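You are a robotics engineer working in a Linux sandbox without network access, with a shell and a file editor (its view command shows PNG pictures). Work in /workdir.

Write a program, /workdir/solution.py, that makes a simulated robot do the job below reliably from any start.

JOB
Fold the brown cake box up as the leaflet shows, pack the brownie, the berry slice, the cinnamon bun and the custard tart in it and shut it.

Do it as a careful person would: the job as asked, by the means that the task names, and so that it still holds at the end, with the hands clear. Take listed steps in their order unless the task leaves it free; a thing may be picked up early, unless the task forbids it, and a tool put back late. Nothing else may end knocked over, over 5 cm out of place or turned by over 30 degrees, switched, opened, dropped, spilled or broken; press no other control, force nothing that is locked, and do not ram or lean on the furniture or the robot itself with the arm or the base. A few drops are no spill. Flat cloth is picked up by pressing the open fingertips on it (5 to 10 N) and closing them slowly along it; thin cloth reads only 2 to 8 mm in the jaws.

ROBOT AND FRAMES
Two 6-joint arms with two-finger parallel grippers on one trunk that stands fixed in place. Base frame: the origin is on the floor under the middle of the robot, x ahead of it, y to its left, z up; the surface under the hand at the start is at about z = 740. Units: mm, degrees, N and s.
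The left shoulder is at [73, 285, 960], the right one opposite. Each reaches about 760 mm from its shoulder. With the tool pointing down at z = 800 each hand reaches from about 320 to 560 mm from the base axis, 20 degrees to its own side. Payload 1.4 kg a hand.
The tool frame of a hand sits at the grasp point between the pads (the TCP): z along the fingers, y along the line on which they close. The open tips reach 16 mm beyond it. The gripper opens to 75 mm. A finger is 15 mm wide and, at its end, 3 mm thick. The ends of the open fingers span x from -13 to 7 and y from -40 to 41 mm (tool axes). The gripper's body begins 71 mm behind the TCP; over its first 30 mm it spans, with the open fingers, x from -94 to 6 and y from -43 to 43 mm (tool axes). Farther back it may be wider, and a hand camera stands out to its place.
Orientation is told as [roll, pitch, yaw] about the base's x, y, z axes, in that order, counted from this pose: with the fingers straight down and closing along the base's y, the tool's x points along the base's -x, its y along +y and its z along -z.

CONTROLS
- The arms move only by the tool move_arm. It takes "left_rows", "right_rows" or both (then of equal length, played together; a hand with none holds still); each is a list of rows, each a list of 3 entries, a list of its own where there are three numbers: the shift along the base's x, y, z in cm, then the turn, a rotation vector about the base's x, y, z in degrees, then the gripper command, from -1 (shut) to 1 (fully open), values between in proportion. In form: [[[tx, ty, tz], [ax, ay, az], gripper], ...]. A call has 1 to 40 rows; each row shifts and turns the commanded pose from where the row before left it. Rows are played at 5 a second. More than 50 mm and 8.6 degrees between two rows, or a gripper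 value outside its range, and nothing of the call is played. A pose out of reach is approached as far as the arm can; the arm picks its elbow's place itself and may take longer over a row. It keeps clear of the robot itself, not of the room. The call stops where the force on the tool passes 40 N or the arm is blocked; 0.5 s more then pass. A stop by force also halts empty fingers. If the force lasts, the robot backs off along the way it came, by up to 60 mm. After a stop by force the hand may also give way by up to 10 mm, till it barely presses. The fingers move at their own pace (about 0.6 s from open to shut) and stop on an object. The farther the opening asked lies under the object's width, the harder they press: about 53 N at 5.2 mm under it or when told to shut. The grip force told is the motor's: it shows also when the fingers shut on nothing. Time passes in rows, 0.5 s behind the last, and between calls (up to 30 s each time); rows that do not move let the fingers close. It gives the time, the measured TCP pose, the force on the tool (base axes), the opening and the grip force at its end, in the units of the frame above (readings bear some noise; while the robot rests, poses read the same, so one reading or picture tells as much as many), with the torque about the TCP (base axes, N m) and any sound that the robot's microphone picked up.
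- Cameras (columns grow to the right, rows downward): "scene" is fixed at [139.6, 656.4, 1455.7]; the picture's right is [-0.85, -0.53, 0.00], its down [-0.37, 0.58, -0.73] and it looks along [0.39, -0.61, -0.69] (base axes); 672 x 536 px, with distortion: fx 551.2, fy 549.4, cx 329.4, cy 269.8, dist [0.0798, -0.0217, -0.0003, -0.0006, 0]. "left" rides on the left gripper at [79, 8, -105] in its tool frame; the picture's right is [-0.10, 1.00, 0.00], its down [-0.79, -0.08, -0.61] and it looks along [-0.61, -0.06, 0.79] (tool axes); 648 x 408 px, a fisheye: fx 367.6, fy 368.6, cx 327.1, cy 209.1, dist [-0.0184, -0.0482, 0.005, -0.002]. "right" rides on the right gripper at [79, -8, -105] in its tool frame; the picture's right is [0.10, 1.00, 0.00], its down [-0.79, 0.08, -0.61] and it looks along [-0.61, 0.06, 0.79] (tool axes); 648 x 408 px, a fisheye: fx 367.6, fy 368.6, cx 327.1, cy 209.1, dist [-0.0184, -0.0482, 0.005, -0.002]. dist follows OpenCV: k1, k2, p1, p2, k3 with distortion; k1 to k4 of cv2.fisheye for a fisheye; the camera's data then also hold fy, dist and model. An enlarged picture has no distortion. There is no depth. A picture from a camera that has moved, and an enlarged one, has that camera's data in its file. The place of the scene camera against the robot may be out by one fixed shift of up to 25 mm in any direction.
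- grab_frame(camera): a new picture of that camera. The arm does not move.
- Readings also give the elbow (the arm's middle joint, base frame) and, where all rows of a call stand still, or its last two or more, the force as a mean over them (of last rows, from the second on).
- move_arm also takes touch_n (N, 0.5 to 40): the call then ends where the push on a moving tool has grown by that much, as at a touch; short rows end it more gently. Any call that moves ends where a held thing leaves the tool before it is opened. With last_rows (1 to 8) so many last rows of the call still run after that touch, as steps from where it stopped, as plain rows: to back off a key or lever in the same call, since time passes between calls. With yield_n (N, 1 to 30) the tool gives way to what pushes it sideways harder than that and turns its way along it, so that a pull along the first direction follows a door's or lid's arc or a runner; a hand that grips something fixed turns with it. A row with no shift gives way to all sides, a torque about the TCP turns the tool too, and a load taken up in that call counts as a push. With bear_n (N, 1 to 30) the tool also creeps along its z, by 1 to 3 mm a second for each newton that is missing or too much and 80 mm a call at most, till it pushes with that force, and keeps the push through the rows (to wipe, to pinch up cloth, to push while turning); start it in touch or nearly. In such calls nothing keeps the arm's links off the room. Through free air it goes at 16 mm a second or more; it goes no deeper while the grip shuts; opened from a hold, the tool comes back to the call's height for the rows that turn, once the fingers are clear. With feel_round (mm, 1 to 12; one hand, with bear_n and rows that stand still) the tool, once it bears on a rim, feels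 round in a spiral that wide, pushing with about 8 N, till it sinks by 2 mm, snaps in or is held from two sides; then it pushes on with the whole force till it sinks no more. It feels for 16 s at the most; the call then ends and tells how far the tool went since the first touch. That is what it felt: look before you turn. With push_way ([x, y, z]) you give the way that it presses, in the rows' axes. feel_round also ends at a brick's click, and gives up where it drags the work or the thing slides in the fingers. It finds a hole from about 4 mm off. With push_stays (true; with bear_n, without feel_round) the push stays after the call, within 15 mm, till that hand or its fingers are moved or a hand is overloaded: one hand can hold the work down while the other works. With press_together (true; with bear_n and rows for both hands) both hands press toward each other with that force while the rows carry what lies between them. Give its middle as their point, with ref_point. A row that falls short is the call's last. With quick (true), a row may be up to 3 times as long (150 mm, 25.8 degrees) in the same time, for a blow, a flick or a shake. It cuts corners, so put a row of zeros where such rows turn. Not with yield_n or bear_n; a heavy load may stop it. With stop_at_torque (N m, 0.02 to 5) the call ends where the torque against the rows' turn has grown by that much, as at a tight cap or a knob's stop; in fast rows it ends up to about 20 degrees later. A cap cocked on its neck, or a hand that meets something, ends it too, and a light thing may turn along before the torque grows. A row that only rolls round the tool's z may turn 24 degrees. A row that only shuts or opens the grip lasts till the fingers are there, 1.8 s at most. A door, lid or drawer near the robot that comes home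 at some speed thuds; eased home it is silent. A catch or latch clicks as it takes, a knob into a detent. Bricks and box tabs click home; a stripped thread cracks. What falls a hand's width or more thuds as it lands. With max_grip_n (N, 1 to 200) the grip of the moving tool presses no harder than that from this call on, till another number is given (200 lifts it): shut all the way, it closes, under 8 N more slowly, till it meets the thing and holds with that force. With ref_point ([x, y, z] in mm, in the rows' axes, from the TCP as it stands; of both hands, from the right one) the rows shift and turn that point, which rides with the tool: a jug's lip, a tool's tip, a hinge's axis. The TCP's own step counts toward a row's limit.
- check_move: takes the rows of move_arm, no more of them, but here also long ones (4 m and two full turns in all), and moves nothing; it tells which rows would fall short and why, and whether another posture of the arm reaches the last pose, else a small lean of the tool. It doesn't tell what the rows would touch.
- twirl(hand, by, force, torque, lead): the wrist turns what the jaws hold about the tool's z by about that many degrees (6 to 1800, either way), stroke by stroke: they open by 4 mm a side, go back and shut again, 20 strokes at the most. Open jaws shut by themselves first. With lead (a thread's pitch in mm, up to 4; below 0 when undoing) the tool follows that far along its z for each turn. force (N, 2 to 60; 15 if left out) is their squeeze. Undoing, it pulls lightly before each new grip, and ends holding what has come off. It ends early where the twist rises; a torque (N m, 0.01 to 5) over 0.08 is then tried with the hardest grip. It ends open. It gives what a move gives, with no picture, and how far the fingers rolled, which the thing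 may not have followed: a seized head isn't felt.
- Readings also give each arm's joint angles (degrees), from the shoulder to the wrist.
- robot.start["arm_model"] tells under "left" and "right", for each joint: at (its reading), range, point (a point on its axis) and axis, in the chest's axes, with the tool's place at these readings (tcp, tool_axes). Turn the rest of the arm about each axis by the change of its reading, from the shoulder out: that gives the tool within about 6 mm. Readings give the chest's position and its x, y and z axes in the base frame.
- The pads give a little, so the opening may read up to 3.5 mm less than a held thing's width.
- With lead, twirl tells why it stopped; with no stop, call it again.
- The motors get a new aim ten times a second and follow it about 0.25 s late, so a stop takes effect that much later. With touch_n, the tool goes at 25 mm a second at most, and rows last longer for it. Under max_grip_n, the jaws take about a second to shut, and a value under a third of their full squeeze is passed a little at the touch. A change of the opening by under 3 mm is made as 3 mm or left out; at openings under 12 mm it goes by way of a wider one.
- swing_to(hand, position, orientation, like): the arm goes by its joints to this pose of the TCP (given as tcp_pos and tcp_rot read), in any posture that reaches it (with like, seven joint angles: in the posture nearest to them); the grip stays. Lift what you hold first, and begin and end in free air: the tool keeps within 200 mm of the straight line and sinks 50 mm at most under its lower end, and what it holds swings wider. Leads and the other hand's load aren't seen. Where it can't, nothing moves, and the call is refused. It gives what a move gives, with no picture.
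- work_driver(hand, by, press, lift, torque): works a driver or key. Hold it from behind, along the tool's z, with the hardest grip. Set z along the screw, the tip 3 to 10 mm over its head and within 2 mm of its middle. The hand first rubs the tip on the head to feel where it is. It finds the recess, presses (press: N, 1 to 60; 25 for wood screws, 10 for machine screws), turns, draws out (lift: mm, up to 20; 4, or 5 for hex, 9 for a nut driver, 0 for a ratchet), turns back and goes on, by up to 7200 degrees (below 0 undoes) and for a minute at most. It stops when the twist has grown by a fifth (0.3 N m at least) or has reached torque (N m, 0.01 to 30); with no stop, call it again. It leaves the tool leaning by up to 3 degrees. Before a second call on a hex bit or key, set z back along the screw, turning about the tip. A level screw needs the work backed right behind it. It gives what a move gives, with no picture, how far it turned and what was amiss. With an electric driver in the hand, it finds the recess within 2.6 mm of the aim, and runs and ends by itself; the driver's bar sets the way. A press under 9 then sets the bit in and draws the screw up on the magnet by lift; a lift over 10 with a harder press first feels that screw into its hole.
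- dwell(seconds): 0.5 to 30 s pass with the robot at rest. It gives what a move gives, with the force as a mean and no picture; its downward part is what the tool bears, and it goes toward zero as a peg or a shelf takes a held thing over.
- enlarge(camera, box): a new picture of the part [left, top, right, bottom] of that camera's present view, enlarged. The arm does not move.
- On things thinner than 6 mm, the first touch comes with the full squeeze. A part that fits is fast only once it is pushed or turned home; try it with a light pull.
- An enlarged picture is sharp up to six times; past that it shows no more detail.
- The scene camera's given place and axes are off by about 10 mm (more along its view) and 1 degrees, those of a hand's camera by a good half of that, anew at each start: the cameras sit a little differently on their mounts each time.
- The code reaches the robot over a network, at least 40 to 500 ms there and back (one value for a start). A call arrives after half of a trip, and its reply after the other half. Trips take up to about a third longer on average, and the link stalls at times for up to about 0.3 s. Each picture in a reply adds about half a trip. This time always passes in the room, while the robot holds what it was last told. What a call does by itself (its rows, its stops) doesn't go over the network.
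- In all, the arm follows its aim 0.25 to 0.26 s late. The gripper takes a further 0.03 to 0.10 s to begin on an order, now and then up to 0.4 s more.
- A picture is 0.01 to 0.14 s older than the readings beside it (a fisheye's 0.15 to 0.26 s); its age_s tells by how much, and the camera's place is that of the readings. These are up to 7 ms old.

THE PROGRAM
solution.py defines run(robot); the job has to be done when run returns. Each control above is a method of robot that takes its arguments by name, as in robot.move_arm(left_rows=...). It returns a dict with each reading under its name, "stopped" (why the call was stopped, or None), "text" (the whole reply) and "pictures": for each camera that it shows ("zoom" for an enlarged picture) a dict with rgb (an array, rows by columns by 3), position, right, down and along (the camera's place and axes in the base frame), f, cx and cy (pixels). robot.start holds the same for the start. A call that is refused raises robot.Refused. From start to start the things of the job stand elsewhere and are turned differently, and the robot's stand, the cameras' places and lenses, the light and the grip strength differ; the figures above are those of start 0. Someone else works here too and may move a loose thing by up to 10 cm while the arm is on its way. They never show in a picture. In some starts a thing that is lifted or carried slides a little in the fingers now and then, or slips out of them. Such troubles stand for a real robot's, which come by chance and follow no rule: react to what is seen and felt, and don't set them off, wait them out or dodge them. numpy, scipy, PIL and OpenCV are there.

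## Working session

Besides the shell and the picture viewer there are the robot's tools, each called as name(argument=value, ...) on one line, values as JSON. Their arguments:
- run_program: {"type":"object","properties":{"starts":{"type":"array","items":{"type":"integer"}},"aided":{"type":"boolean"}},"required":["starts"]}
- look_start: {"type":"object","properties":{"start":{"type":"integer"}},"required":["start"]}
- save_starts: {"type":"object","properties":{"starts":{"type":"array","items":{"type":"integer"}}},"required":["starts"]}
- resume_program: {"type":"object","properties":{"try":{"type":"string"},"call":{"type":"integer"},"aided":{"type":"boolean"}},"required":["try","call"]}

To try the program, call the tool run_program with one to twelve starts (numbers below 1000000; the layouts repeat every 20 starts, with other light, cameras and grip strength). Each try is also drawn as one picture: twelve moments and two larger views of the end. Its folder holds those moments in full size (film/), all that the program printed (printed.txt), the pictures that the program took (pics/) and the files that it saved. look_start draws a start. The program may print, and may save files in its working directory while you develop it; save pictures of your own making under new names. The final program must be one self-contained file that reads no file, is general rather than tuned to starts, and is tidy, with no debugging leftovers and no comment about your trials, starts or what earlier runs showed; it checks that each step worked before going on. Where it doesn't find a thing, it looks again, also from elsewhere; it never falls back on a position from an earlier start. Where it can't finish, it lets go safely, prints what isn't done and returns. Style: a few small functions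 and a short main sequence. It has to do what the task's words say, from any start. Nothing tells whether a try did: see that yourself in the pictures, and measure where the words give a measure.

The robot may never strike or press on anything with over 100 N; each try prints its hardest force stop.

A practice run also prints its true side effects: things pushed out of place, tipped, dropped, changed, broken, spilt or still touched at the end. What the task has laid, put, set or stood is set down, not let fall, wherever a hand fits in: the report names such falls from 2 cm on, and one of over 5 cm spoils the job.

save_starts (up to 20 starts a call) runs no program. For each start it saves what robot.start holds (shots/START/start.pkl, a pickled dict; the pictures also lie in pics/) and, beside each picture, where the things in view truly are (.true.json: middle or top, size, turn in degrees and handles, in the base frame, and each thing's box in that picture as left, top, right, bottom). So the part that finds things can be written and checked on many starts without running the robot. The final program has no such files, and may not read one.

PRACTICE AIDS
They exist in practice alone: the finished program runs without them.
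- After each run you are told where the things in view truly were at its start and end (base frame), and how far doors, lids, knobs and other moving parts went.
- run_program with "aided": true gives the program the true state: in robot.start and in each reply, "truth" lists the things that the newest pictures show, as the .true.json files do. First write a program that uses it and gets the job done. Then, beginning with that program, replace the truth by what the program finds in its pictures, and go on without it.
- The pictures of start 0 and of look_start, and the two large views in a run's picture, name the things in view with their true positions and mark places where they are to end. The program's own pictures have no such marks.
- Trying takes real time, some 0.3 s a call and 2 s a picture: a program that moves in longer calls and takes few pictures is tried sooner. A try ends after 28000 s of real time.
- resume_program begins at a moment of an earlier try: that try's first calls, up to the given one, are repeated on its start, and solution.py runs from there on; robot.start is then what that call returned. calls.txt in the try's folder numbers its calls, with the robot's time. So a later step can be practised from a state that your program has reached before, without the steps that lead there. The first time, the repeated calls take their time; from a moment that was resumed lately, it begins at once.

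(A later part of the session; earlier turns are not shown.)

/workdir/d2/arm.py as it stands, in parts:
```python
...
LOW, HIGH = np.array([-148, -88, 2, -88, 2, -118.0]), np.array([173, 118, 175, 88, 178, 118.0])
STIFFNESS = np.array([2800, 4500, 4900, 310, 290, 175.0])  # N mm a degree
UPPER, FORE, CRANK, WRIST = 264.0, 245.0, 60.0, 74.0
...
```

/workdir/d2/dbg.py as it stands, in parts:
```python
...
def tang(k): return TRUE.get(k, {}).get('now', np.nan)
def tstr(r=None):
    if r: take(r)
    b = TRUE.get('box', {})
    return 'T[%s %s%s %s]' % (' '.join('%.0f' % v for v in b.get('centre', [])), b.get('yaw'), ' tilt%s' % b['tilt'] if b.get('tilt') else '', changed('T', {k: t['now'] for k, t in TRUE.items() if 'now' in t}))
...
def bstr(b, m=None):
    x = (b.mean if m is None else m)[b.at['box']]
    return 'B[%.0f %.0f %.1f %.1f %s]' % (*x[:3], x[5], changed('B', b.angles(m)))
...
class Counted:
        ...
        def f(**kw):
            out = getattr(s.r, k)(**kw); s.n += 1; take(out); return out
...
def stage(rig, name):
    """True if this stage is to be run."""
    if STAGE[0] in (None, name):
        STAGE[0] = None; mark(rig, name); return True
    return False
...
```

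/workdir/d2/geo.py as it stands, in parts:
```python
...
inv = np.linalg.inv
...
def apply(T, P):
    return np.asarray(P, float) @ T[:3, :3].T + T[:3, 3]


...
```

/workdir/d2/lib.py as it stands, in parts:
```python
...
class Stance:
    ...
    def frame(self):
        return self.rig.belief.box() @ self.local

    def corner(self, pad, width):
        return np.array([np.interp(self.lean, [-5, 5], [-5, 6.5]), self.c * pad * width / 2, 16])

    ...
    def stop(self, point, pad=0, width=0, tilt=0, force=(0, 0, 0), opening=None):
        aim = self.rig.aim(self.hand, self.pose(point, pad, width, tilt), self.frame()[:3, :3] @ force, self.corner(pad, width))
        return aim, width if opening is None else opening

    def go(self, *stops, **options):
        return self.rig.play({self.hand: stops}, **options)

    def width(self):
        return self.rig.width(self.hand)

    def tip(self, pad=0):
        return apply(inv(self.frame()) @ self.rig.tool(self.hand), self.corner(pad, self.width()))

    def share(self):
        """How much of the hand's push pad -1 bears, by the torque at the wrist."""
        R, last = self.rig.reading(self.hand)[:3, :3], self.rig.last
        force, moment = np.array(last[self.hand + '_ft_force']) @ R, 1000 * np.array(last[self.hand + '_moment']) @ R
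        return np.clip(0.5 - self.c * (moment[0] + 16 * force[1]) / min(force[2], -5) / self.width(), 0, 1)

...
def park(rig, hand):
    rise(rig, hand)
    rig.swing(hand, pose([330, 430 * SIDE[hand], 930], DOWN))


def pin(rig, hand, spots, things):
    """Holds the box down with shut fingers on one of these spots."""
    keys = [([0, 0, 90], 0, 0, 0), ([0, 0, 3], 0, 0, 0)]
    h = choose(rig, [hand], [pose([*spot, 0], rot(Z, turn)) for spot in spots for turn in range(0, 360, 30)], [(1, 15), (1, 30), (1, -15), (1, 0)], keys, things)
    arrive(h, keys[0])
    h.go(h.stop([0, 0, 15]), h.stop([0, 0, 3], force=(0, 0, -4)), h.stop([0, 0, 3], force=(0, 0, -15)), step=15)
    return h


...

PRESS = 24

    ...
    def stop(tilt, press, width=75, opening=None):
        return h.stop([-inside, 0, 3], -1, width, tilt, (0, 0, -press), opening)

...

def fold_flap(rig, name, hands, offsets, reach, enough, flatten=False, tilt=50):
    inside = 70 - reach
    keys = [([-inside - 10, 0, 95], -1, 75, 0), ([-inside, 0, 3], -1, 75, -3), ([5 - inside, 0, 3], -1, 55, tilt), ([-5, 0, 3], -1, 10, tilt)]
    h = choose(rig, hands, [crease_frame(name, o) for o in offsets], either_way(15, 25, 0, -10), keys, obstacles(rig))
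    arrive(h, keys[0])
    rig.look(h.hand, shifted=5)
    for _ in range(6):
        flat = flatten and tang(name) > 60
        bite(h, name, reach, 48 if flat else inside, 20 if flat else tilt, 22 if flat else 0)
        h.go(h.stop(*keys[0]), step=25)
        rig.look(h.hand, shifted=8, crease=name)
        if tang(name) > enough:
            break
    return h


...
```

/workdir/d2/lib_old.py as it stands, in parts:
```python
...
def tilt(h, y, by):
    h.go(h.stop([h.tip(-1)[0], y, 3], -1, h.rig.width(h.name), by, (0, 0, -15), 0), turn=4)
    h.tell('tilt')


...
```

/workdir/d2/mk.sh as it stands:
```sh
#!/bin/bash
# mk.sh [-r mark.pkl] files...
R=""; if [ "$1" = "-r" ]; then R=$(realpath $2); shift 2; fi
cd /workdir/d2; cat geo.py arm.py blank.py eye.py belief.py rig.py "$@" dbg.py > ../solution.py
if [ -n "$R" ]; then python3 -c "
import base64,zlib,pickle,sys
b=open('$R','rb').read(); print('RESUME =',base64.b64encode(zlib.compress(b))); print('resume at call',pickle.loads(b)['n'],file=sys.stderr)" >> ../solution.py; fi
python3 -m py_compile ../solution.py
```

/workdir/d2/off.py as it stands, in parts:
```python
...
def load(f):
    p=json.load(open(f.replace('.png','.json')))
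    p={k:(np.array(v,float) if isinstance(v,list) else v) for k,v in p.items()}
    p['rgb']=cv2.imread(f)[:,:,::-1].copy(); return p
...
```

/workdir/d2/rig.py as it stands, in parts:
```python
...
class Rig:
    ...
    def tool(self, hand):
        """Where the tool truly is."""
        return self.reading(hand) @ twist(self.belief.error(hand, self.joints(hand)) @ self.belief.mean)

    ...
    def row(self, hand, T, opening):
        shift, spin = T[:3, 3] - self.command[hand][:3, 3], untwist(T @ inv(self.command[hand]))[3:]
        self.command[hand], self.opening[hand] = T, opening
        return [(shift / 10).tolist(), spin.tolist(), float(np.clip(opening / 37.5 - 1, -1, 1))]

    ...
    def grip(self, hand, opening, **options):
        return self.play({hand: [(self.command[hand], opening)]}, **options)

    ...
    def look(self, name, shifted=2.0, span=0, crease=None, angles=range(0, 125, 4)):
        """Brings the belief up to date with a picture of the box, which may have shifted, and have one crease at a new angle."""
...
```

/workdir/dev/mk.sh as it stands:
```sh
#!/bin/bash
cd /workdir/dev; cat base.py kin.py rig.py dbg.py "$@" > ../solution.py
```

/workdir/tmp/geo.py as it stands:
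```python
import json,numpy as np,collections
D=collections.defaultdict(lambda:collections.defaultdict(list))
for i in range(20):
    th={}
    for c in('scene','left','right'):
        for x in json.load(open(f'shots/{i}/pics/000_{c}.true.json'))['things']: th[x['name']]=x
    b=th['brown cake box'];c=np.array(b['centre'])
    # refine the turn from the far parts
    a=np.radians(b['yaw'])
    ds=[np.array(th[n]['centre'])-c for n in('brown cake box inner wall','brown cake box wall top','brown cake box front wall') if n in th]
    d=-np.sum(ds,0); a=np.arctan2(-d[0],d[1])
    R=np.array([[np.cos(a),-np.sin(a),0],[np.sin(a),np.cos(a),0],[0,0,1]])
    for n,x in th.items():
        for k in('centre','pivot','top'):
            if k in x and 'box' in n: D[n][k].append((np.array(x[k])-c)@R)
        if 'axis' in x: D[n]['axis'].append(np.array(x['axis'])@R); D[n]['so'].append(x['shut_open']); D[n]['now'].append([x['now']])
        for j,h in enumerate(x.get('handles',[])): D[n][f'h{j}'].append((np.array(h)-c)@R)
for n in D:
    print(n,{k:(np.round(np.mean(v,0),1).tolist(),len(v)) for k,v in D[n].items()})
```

run_program(starts=[30], aided=true)

```text
start 30: the program crashed; ended at 347 s after 196 calls; force stops 28, the hardest at 63 N; side effects: cake box front is still touched; picture: runs/029_start30/film.png
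truly, at the start (base frame, mm): brown cake box middle [368.0, 164.0, 741.0], turned 2.0 degrees; brownie middle [612.0, -214.0, 759.0], turned -116.0 degrees; brown cake box inside top [368.0, 166.0, 743.0], turned 2.0 degrees; berry slice middle [570.0, -293.0, 759.0], turned -122.0 degrees; cinnamon bun middle [529.0, -170.0, 761.0], turned -99.0 degrees; custard tart middle [488.0, -248.0, 759.0], turned -119.0 degrees; brown cake box front wall middle [372.0, 47.0, 741.0], turned to -0.0 degrees (shut 90.0, open 0.0); brown cake box left front ear middle [260.0, 43.0, 741.0], turned to -0.0 degrees (shut 90.0, open 0.0); brown cake box wall top middle [373.0, 18.0, 741.0], turned to -0.0 degrees (shut 90.0, open 0.0); brown cake box left side middle [256.0, 160.0, 741.0], turned to 0.0 degrees (shut 90.0, open 0.0); brown cake box inner wall middle [374.0, -10.0, 741.0], turned to -0.0 degrees (shut 90.0, open 0.0); brown cake box right front ear middle [484.0, 51.0, 741.0], turned to -0.0 degrees (shut 90.0, open 0.0); brown cake box right side middle [480.0, 168.0, 741.0], turned to 0.0 degrees (shut 90.0, open 0.0); brown cake box back wall middle [364.0, 282.0, 741.0], turned to -0.0 degrees (shut 90.0, open 0.0); brown cake box left back ear middle [252.0, 277.0, 741.0], turned to 0.0 degrees (shut 90.0, open 0.0); brown cake box right back ear middle [476.0, 285.0, 741.0], turned to 0.0 degrees (shut 90.0, open 0.0)
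truly, at the end (base frame, mm): brown cake box middle [450.0, 169.0, 742.0], turned 6.0 degrees; brownie middle [612.0, -214.0, 759.0], turned -116.0 degrees; brown cake box inside top [450.0, 171.0, 743.0], turned 6.0 degrees; berry slice middle [570.0, -293.0, 759.0], turned -122.0 degrees; cinnamon bun middle [529.0, -170.0, 761.0], turned -99.0 degrees; custard tart middle [488.0, -248.0, 759.0], turned -119.0 degrees; brown cake box wall top middle [464.0, 24.0, 741.0], turned to 0.2 degrees (shut 90.0, open 0.0); brown cake box front wall middle [461.0, 53.0, 741.0], turned to -0.0 degrees (shut 90.0, open 0.0); brown cake box left front ear middle [368.0, 43.0, 766.0], turned to -1.1 degrees (shut 90.0, open 0.0); brown cake box inner wall middle [467.0, -4.0, 742.0], turned to -0.0 degrees (shut 90.0, open 0.0); brown cake box left side middle [357.0, 160.0, 766.0], turned to 75.7 degrees (shut 90.0, open 0.0); brown cake box left back ear middle [345.0, 276.0, 766.0], turned to -1.2 degrees (shut 90.0, open 0.0); brown cake box right front ear middle [571.0, 63.0, 751.0], turned to 0.0 degrees (shut 90.0, open 0.0); brown cake box back wall middle [438.0, 286.0, 742.0], turned to 0.0 degrees (shut 90.0, open 0.0); brown cake box right side middle [560.0, 180.0, 751.0], turned to 21.2 degrees (shut 90.0, open 0.0); brown cake box left lid wing middle [326.0, 391.0, 742.0], turned to 0.0 degrees (shut 90.0, open 0.0)
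truly, parts that move: brown cake box front wall turns from 90 (shut) to 0 (open) degrees: -0 at the start, -0 to 0.3 on the way, -0 at the end; brown cake box left front ear turns from 90 (shut) to 0 (open) degrees: -0 at the start, -2.7 to 0.2 on the way, -1.1 at the end; brown cake box wall top turns from 90 (shut) to 0 (open) degrees: -0 at the start, -0 to 0.2 on the way, 0.2 at the end; brown cake box left side turns from 90 (shut) to 0 (open) degrees: 0 at the start, 0 to 135.8 on the way, 75.7 at the end; brown cake box inner wall turns from 90 (shut) to 0 (open) degrees: -0 at the start, -0 to -0 on the way, -0 at the end; brown cake box right front ear turns from 90 (shut) to 0 (open) degrees: -0 at the start, -0 to 0.1 on the way, 0 at the end; brown cake box right side turns from 90 (shut) to 0 (open) degrees: 0 at the start, 0 to 36.2 on the way, 21.2 at the end; brown cake box back wall turns from 90 (shut) to 0 (open) degrees: -0 at the start, -0 to 1.6 on the way, 0 at the end
after the stop); the commanded pose is now the measured one']
  ! 311 ['stopped in row 4 (left hand): the force on the tool passed its limit at 49 N (the readings are from after the stop); the commanded pose is now the measured one']
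0.0 0.3 1.0 0.7 in -14,1.0 out 53,-0.9 w67.4/2 sh0.5 a15 | 20(-14,66) 38(-6,62) 51(3,47) 72(3,45) + 80(5,31) rest 39
  v178 left 92/92 B[428 165 739.8 4.4 side-=39] T[434 167 742 4.0 side-=38]
  ! 324 ['stopped in row 1 (left hand): the force on the tool passed its limit at 45 N (the readings are from after the stop); the commanded pose is now the measured one']
  ! 330 ['stopped in row 3 (left hand): the force on the tool passed its limit at 43 N (the readings are from after the stop); the commanded pose is now the measured one']
  ! 334 ['stopped in row 5 (left hand): the force on the tool passed its limit at 63 N (the readings are from after the stop); the commanded pose is now the measured one']
  ! 336 ['stopped in row 3 (left hand): the force on the tool passed its limit at 41 N (the readings are from after the stop); the commanded pose is now the measured one']
0.0 1.0 0.6 in -7,1.5 out 50,-0.5 w56.8/2 sh0.6 a38 | 86(5,14) 91(-3,14) 122(5,2) 135(1,4) + 136(-0,3) rest 132
  v191 left 89/113 B[446 167 739.8 6.0 side-=75] T[450 169 742 6.0 side-=76]
== mark b call 192 338s T[450 169 742 6.0 ]
stance left [86.5  0. ] 1 32 room -198
stance right [ -40. -120.] 1 15 room 43
Traceback (most recent call last):
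  File "solution.py", line 911, in run
    try: trial(rig)
         ~~~~~^^^^^
  File "solution.py", line 833, in trial
    for s in (1, -1): fold_ear(rig, s, t)
                      ~~~~~~~~^^^^^^^^^^^
  File "solution.py", line 796, in fold_ear
    arrive(h, keys[0])
    ~~~~~~^^^^^^^^^^^^
  File "solution.py", line 714, in arrive
    rig.swing(h.hand, pose(Z * max(0, TABLE + 130 - T[2, 3])) @ T, key[2])
    ~~~~~~~~~^^^^^^^^^^^^^^^^^^^^^^^^^^^^^^^^^^^^^^^^^^^^^^^^^^^^^^^^^^^^^
  File "solution.py", line 581, in swing
    q0, q1 = self.joints(hand), self.joints_for(hand, T)
                                ~~~~~~~~~~~~~~~^^^^^^^^^
  File "solution.py", line 521, in joints_for
    raise Trouble(f'the {hand} hand cannot reach {T[:3, 3].round()}')
<run_path>.Trouble: the left hand cannot reach [589. 320. 870.]
```

```bash
cd /workdir; sed -e 's/(the readings are from after.*//' -e 's/the force on the tool passed its limit//' runs/029_start30/printed.txt | head -50; python3 - <<'EOF'
import pickle,numpy as np
np.set_printoptions(precision=0,suppress=True)
L=pickle.load(open('/workdir/runs/029_start30/log.pkl','rb'))
for i,e in enumerate(L[:42]):
    if 'cmd' in e: r=e['r']; print(i,np.array(r['left_ft_force']),'w%.0f/%.0f'%(r['left_width'],r['left_gripper_force']),'S' if r['stopped'] else '',end=' | ')
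EOF
```

```text
== mark a call 0 0s T[368 164 741 2.0 ]
  v000 left 139/143 B[370 163 740.4 1.3 ] T[368 164 741 2.0 ]
  v001 scene 276/351 B[368 163 740.7 2.9 ] T[368 164 741 2.0 ]
stance left [86.5 40. ] 1 15 room 30
  v005 left 96/109 B[363 159 740.2 3.3 ] T[368 164 741 2.0 ]
  ! 27 ['stopped in row 3 (left hand):  at 43 N 
0.0 0.5 in -20,0.2 out 48,-2.8 w67.6/10 sh1.0 a0 | 5(-20,67) 3(-20,43) 3(-21,22) 3(-8,11) + 3(-7,0) rest 3
  v017 left 101/101 B[370 161 740.3 2.8 side+=4] T[376 165 741 2.0 side+=3]
  ! 38 ['stopped in row 3 (left hand):  at 41 N 
  ! 39 ['stopped in row 1 (left hand):  at 43 N 
  ! 40 ['stopped in row 1 (left hand):  at 43 N 
  ! 41 ['stopped in row 1 (left hand):  at 42 N 
0.0 0.0 0.0 0.0 0.0 0.0 in -6,-3.8 out 26,-4.2 w31.3/9 sh0.6 a-0 | 0(-8,12) 0(-6,0) + 0(-6,0) rest 3
  v032 left 95/109 B[371 158 740.3 3.1 ] T[374 166 741 2.0 ]
  ! 79 ['stopped in row 4 (left hand):  at 44 N 
  ! 81 ['stopped in row 3 (left hand):  at 46 N 
0.0 0.3 1.0 1.0 0.1 1.0 in -20,-4.3 out 48,-7.6 w67.9/9 sh0.8 a3 | 8(-21,67) 26(-22,65) 13(-8,63) 13(-1,57) + 13(11,0) rest 13
  v049 left 94/107 B[366 160 740.3 1.5 side+=12] T[369 164 742 1.0 side+=13]
  ! 94 ['stopped in row 3 (left hand):  at 41 N 
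  ! 95 ['stopped in row 1 (left hand):  at 45 N 
  ! 96 ['stopped in row 1 (left hand):  at 42 N 
  ! 97 ['stopped in row 1 (left hand):  at 42 N 
  ! 98 ['stopped in row 1 (left hand):  at 41 N 
0.0 0.0 0.1 0.0 0.0 0.0 in 3,-4.4 out 20,-4.6 w17.5/8 sh0.7 a1 | 1(5,0) + 1(6,0) rest 7
  v063 left 94/109 B[366 156 740.2 1.1 side+=6] T[368 165 742 1.0 side+=7]
  ! 133 ['stopped in row 3 (left hand):  at 45 N 
  ! 134 ['stopped in row 3 (left hand):  at 40 N 
0.0 0.2 1.0 1.0 0.3 0.3 in -22,-2.9 out 44,-5.9 w66.0/14 sh0.9 a7 | 12(-23,66) 28(-25,64) 12(-15,63) 12(-10,54) + 12(10,0) rest 12
  v080 left 92/108 B[367 156 740.2 0.6 side+=9] T[370 162 742 0.0 side+=12]
  ! 162 ['stopped in row 3 (left hand):  at 43 N 
  ! 163 ['stopped in row 4 (left hand):  at 55 N 
0.0 0.0 0.1 1.0 0.8 in -25,-3.2 out 45,-6.5 w70.2/9 sh0.7 a12 | 18(-27,70) 34(-28,67) 36(-20,66) 21(-9,58) + 21(6,0) rest 21
  v095 left 111/130 B[360 156 740.2 -0.5 side+=21] T[363 162 742 -1.0 side+=21]
stance left [-86.5  40. ] -1 25 room 27
  v099 left 83/89 B[360 160 740.0 -0.6 ] T[363 162 742 -1.0 ]
  ! 180 ['stopped in row 7 (left hand):  at 40 N 
1.0 1.0 1.0 1.0 1.0 1.0 in 1,-2.2 out 60,-2.8 w59.1/14 sh1.0 a0 | 4(-3,59) 0(-1,37) 0(-10,13) 0(-17,0) + 0(-18,0) rest 0
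  v116 left 88/94 B[365 161 739.9 -1.1 ] T[369 163 742 -2.0 ]
1.0 1.0 1.0 1.0 1.0 1.0 in -10,-1.5 out 63,-3.7 w72.5/11 sh1.0 a0 | 4(-11,70) 8(-5,49) 8(-14,28) 8(-22,0) + 8(-22,0) rest 8
  v133 left 91/91 B[378 163 739.8 -0.6 side-=9] T[382 165 742 -1.0 side-=8]
1.0 1.0 1.0 1.0 0.4 0.5 in -9,-1.3 out 60,-1.6 w68.3/12 sh1.0 a9 | 14(-11,68) 35(-11,62) 13(-13,40) 13(-19,11) + 13(-20,0) rest 13
  v149 left 114/125 B[395 163 739.8 -0.0 side-=13] T[399 166 742 -1.0 side-=13]
  ! 285 ['stopped in row 2 (left hand):  at 56 N 
1.0 1.0 1.0 1.0 0.6 in -8,-1.9 out 60,-2.5 w67.4/8 sh0.7 a13 | 18(-9,66) 36(-8,58) 15(-9,38) 15(-19,0) + 15(-19,0) rest 15
  v164 left 114/127 B[412 163 739.9 0.4 side-=15] T[416 167 742 0.0 side-=15]
  ! 292 ['stopped in row 5 (left hand):  at 43 N 
  ! 293 ['stopped in row 2 (left hand):  at 49 N 
  ! 297 ['stopped in row 1 (left hand):  at 45 N 
  ! 302 ['stopped in row 21 (left hand):  at 42 N 
  ! 308 ['stopped in row 5 (left hand):  at 48 N 
2 [ 0.  0. -0.] w75/0  | 3 [-2.  0.  0.] w75/0  | 4 [0. 0. 1.] w75/0  | 6 [-4.  1.  9.] w75/0  | 7 [-6.  0. 30.] w74/0  | 8 [-1.  0. 29.] w74/0  | 9 [ 2. -0. 30.] w68/10  | 10 [ 2.  0. 30.] w67/10  | 11 [-3. -0. 28.] w43/0  | 12 [-6.  0. 28.] w22/0  | 13 [-3.  0.  6.] w11/0 S | 14 [-1.  0.  3.] w0/17  | 15 [ 1.  0. -0.] w75/0  | 16 [-2.  0. -1.] w75/0  | 18 [-5.  0. 29.] w74/0  | 19 [-2. -1. 14.] w75/0 S | 20 [-4. -0. 11.] w75/0 S | 21 [-1. -2. 12.] w75/0 S | 22 [-4. -0. 10.] w75/0 S | 23 [-8. -0. 34.] w74/0  | 24 [-8. -1. 35.] w74/0  | 25 [-8.  0. 34.] w74/0  | 26 [-3.  0. 29.] w31/9  | 27 [-1.  0. 34.] w12/4  | 28 [-5. -0. 35.] w0/36  | 29 [-4.  0. 35.] w0/37  | 30 [ 1.  0. -0.] w75/0  | 31 [-1. -0. -0.] w75/0  | 33 [-4. -0. 17.] w74/0  | 34 [-6. -0. 31.] w74/0  | 35 [-2.  0. 31.] w74/0  | 36 [ 2.  0. 30.] w75/0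  | 37 [ 1. -0. 30.] w75/0  | 38 [-6.  0. 31.] w74/0  | 39 [ 2.  0. 31.] w75/0  | 40 [-4.  0. 30.] w75/0  | 41 [ 0. -0. 31.] w68/9  | 
```

```bash
cd /workdir
python3 - <<'EOF'
p='/workdir/d2/arm.py'; s=open(p).read()
s=s.replace("[2800, 4500, 4900, 310, 290, 175.0]","[4000, 6000, 6000, 350, 330, 200.0]")
open(p,'w').write(s)
p='/workdir/d2/lib.py'; s=open(p).read()
s=s.replace('''    def share(self):''','''    def tilt(self):
        across = self.c * self.frame()[:3, :3].T @ self.rig.tool(self.hand)[:3, 1]
        return np.degrees(np.arcsin(across[2]))

    def push(self):
        """The force with which the hand pushes."""
        return -np.array(self.rig.last[self.hand + '_ft_force']) @ self.frame()[:3, :3]

    def land(self, point, pad, width, tilt):
        """Sets a fingertip down lightly on what lies at about this point."""
        self.go(self.stop(np.add(point, 12 * Z), pad, width, tilt), self.stop(np.add(point, 2 * Z), pad, width, tilt), step=15, max_grip_n=200)
        for _ in range(6):
            self.go(self.stop([*point[:2], min(self.tip(pad)[2], point[2] + 5)], pad, width, tilt, -6 * Z))
            if self.push()[2] < -3.5:
                break

    def share(self):''')
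s=s.replace("self.c * pad * width / 2, 16])","self.c * (pad * width / 2 + 3 * np.trunc(pad / 1.01)), 16])" if False else "self.c * pad * width / 2, 16])")
s=s.replace("""    h.go(h.stop([0, 0, 15]), h.stop([0, 0, 3], force=(0, 0, -4)), h.stop([0, 0, 3], force=(0, 0, -15)), step=15)
""","""    h.land([0, 0, 3], 0, 0, 0)
    h.go(h.stop(h.tip(), force=-16 * Z), step=8)
""")
i=s.index("PRESS = 24"); j=s.index("def fold_flap")
s=s[:i]+'''PRESS, BIAS, GRIP = 22, 3, 12


def bite(h, name, reach, inside, tilt, shut=0):
    """One fingertip holds the card down inside a crease; the other pad takes the flap's edge, and the hand tilts."""
    def heel(width):
        return apply(inv(h.frame()) @ h.rig.tool(h.hand), h.corner(-1, width + 6))

    h.land([26 - inside, 0, 2], -0.3, 75, -3)
    s = ''
    for i in range(7):
        h.go(h.stop(h.tip(-0.3), -0.3, 75, np.clip(h.tilt(), -5.5, 0), -min(PRESS, 14 + 8 * i) * Z), step=8)
        s += '%.1f ' % h.share()
        if i and 0.35 < h.share() < 0.9:
            break
    s += 'F%.0f,%.0f t%.1f ' % (*h.push()[::2], h.tilt())
    h.rig.grip(h.hand, shut, max_grip_n=GRIP, wait=4)
    s += 'w%.0f/%.0f sh%.1f a%.0f |' % (h.width(), h.rig.last[h.hand + '_gripper_force'], h.share(), tang(name))
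    level, at = h.tilt(), heel(h.width())
    for turn, to in ((0.6, level + 3), (2, 8), (2, 16), (2, 24), (3, 36), (3, 50)):
        if h.width() > shut + 2 and level < tilt:
            level, at[2] = min(to, tilt), heel(h.width())[2]
            h.go(h.stop(at, -1, h.width() + 6, level, (-BIAS, 0, -PRESS), shut), turn=turn)
            s += ' %.0f(%.0f,%.0f;%.0f,%.0f)' % (tang(name), h.tip(-1)[0], h.width(), *h.push()[::2])
    h.rig.grip(h.hand, shut, max_grip_n=25, wait=3)
    s += ' + %.0f(%.0f)' % (tang(name), h.width())
    if shut:
        h.go(h.stop([shut - inside, 0, 6], 1, shut, 6, (0, 0, -12)), h.stop([-inside, 0, 3], -1, shut, level, -6 * Z), turn=4)
    held = h.width()
    at, widths = heel(held), [held, *np.arange(held, 75, 8), 75, 75]
    h.go(*[h.stop(at, -1, w + 6, level, -6 * Z, lag) for w, lag in zip(widths[1:], widths)], h.stop(at + 10 * Z, -1, 81, min(level, 15), opening=75), step=20, max_grip_n=200)
    print(s, 'rest %.0f' % tang(name))
    return held


'''+s[j:]
open(p,'w').write(s)
EOF
cat > d2/e5.py <<'EOF'


def trial(rig):
    global VERBOSE
    VERBOSE = False
    if stage(rig, 'a'):
        rig.look('left', span=250); rig.look('scene', shifted=0)
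        park(rig, 'right')
        for s in (1, -1): fold_flap(rig, ('side', s), ['left'], (0, 40, -40), 51.2, 60); print(bstr(rig.belief), tstr())
    if stage(rig, 'b'):
        for s in (1, -1): fold_flap(rig, ('wing', s), ['left'], (245, 220, 270), 43.2, 85, True); print(bstr(rig.belief), tstr())
        fold_flap(rig, 'tuck', ['left'], (0, 30, -30), 42.7, 85, True); print(bstr(rig.belief), tstr())
    if stage(rig, 'c'): pass
EOF
d2/mk.sh lib.py e5.py
```

```text
(no output)
```

run_program(starts=[30], aided=true)

```text
start 30: the program ran to its end; ended at 706 s after 445 calls; force stops 16, the hardest at 56 N; side effects: none; picture: runs/030_start30/film.png
truly, at the start (base frame, mm): brown cake box middle [368.0, 164.0, 741.0], turned 2.0 degrees; brownie middle [612.0, -214.0, 759.0], turned -116.0 degrees; brown cake box inside top [368.0, 166.0, 743.0], turned 2.0 degrees; berry slice middle [570.0, -293.0, 759.0], turned -122.0 degrees; cinnamon bun middle [529.0, -170.0, 761.0], turned -99.0 degrees; custard tart middle [488.0, -248.0, 759.0], turned -119.0 degrees; brown cake box front wall middle [372.0, 47.0, 741.0], turned to -0.0 degrees (shut 90.0, open 0.0); brown cake box left front ear middle [260.0, 43.0, 741.0], turned to -0.0 degrees (shut 90.0, open 0.0); brown cake box wall top middle [373.0, 18.0, 741.0], turned to -0.0 degrees (shut 90.0, open 0.0); brown cake box left side middle [256.0, 160.0, 741.0], turned to 0.0 degrees (shut 90.0, open 0.0); brown cake box inner wall middle [374.0, -10.0, 741.0], turned to -0.0 degrees (shut 90.0, open 0.0); brown cake box right front ear middle [484.0, 51.0, 741.0], turned to -0.0 degrees (shut 90.0, open 0.0); brown cake box right side middle [480.0, 168.0, 741.0],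 turned to 0.0 degrees (shut 90.0, open 0.0); brown cake box back wall middle [364.0, 282.0, 741.0], turned to -0.0 degrees (shut 90.0, open 0.0); brown cake box left back ear middle [252.0, 277.0, 741.0], turned to 0.0 degrees (shut 90.0, open 0.0); brown cake box right back ear middle [476.0, 285.0, 741.0], turned to 0.0 degrees (shut 90.0, open 0.0)
truly, at the end (base frame, mm): brown cake box middle [406.0, 198.0, 742.0], turned -13.0 degrees; brownie middle [612.0, -214.0, 759.0], turned -116.0 degrees; brown cake box inside top [406.0, 199.0, 743.0], turned -13.0 degrees; berry slice middle [570.0, -293.0, 759.0], turned -122.0 degrees; cinnamon bun middle [529.0, -170.0, 761.0], turned -99.0 degrees; custard tart middle [488.0, -248.0, 759.0], turned -119.0 degrees; brown cake box lid flap middle [479.0, 526.0, 742.0], turned to 0.1 degrees (shut 90.0, open 0.0); brown cake box lid middle [456.0, 422.0, 741.0], turned to 0.0 degrees (shut 90.0, open 0.0); brown cake box left lid wing middle [357.0, 447.0, 742.0], turned to 0.4 degrees (shut 90.0, open 0.0); brown cake box right lid wing middle [556.0, 403.0, 742.0], turned to 1.9 degrees (shut 90.0, open 0.0); brown cake box left back ear middle [340.0, 332.0, 766.0], turned to -0.1 degrees (shut 90.0, open 0.0); brown cake box back wall middle [431.0, 312.0, 742.0], turned to -0.0 degrees (shut 90.0, open 0.0); brown cake box right back ear middle [526.0, 291.0, 765.0], turned to -0.2 degrees (shut 90.0, open 0.0); brown cake box left side middle [315.0, 218.0, 766.0], turned to 74.5 degrees (shut 90.0, open 0.0); serving slate middle [550.0, -232.0, 744.0], turned -119.0 degrees; brown cake box right side middle [501.0, 177.0, 765.0], turned to 65.7 degrees (shut 90.0, open 0.0)
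truly, parts that move: brown cake box front wall turns from 90 (shut) to 0 (open) degrees: -0 at the start, -0 to 0.3 on the way, 0.1 at the end; brown cake box left front ear turns from 90 (shut) to 0 (open) degrees: -0 at the start, -0.2 to 0.1 on the way, -0.1 at the end; brown cake box wall top turns from 90 (shut) to 0 (open) degrees: -0 at the start, -0 to -0 on the way, -0 at the end; brown cake box left side turns from 90 (shut) to 0 (open) degrees: 0 at the start, 0 to 134.1 on the way, 74.5 at the end; brown cake box inner wall turns from 90 (shut) to 0 (open) degrees: -0 at the start, -0 to -0 on the way, -0 at the end; brown cake box right front ear turns from 90 (shut) to 0 (open) degrees: -0 at the start, -0 to -0 on the way, -0 at the end; brown cake box right side turns from 90 (shut) to 0 (open) degrees: 0 at the start, 0 to 130.3 on the way, 65.7 at the end; brown cake box back wall turns from 90 (shut) to 0 (open) degrees: -0 at the start, -0.1 to 0.1 on the way, -0 at the end
t at 40 N (the readings are from after the stop); the commanded pose is now the measured one']
solution.py:673: RuntimeWarning: divide by zero encountered in scalar divide
  return np.clip(0.5 - self.c * (moment[0] + 16 * force[1]) / min(force[2], -5) / self.width(), 0, 1)
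0.0 0.0 0.0 0.0 0.0 0.0 0.0 F3,-29 t-4.8 w0/42 sh0.0 a0 | + 0(0) rest 0
  ! 361 ['stopped in row 1 (left hand): the force on the tool passed its limit at 41 N (the readings are from after the stop); the commanded pose is now the measured one']
  ! 364 ['stopped in row 1 (left hand): the force on the tool passed its limit at 43 N (the readings are from after the stop); the commanded pose is now the measured one']
0.0 0.0 0.0 0.0 0.0 0.0 0.0 F5,-29 t-4.1 w0/8 sh1.0 a0 | + 0(0) rest 0
  ! 385 ['stopped in row 1 (left hand): the force on the tool passed its limit at 42 N (the readings are from after the stop); the commanded pose is now the measured one']
  ! 388 ['stopped in row 1 (left hand): the force on the tool passed its limit at 44 N (the readings are from after the stop); the commanded pose is now the measured one']
0.0 0.0 0.0 0.0 0.0 0.0 0.0 F2,-15 t-2.9 w0/4 sh1.0 a0 | + 0(0) rest 0
  ! 420 ['stopped in row 2 (left hand): the force on the tool passed its limit at 41 N (the readings are from after the stop); the commanded pose is now the measured one']
0.0 0.0 0.0 0.0 0.0 0.0 0.0 F5,-37 t-4.8 w39/10 sh0.4 a-0 | 0(-7,28;0,-39) 2(-1,23;1,-17) 2(-8,0;4,-31) + 2(0) rest 2
B[398 200 740.4 -12.3 ] T[406 198 742 -13.0 ]
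stance left [-82.3 220. ] -1 0 room -100
  ! 438 ['left hand out of reach, approached as far as the arm can: row 6 (row 6: joint 6 at its end (1 is at the shoulder); short by 15.0 mm and 1.0 degrees)']
0.3 0.5 F0,0 t0.9 w0/0 sh1.0 a0 | + 0(0) rest 0
0.6 0.5 F1,0 t1.0 w0/0 sh0.0 a0 | + 0(0) rest 0
0.4 0.4 F1,1 t1.0 w0/0 sh1.0 a0 | + 0(0) rest 0
0.5 0.5 F-0,1 t0.8 w0/0 sh1.0 a0 | + 0(0) rest 0
0.5 0.6 F-1,1 t0.4 w0/14 sh1.0 a0 | + 0(0) rest 0
0.4 0.5 F2,1 t0.5 w1/0 sh1.0 a0 | + 0(1) rest 0
B[399 202 740.0 -12.5 wing-=7] T[406 198 742 -13.0 ]
stance left [-30.  315.8] 1 15 room 29
0.6 0.5 F-2,0 t-4.2 w0/26 sh0.0 a0 | + 0(0) rest 0
0.6 0.7 F-2,1 t-3.8 w0/0 sh0.0 a0 | + 0(0) rest 0
0.7 0.5 F-1,0 t-4.0 w0/12 sh0.0 a0 | + 0(0) rest 0
0.7 0.6 F-2,1 t-4.2 w0/0 sh0.0 a0 | + 0(0) rest 0
0.6 0.6 F-2,0 t-4.1 w1/0 sh1.0 a0 | + 0(1) rest 0
0.5 0.7 F-3,1 t-3.9 w0/31 sh0.0 a0 | + 0(0) rest 0
B[400 199 739.6 -12.3 side+=70] T[406 198 742 -13.0 ]
== mark c call 445 706s T[406 198 742 -13.0 ]
```

```bash
cd /workdir && wc -l d2/*.py && cat d2/mk.sh
```

```text
   87 d2/arm.py
  105 d2/belief.py
  104 d2/blank.py
   73 d2/dbg.py
   47 d2/e1.py
   52 d2/e2.py
   14 d2/e3.py
   29 d2/e4.py
   13 d2/e5.py
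   37 d2/e6.py
   88 d2/eye.py
   98 d2/geo.py
  222 d2/lib.py
  121 d2/lib_old.py
   25 d2/off.py
  135 d2/rig.py
 1250 total
#!/bin/bash
# mk.sh [-r mark.pkl] files...
R=""; if [ "$1" = "-r" ]; then R=$(realpath $2); shift 2; fi
cd /workdir/d2; cat geo.py arm.py blank.py eye.py belief.py rig.py "$@" dbg.py > ../solution.py
if [ -n "$R" ]; then python3 -c "
import base64,zlib,pickle,sys
b=open('$R','rb').read(); print('RESUME =',base64.b64encode(zlib.compress(b))); print('resume at call',pickle.loads(b)['n'],file=sys.stderr)" >> ../solution.py; fi
python3 -m py_compile ../solution.py
```

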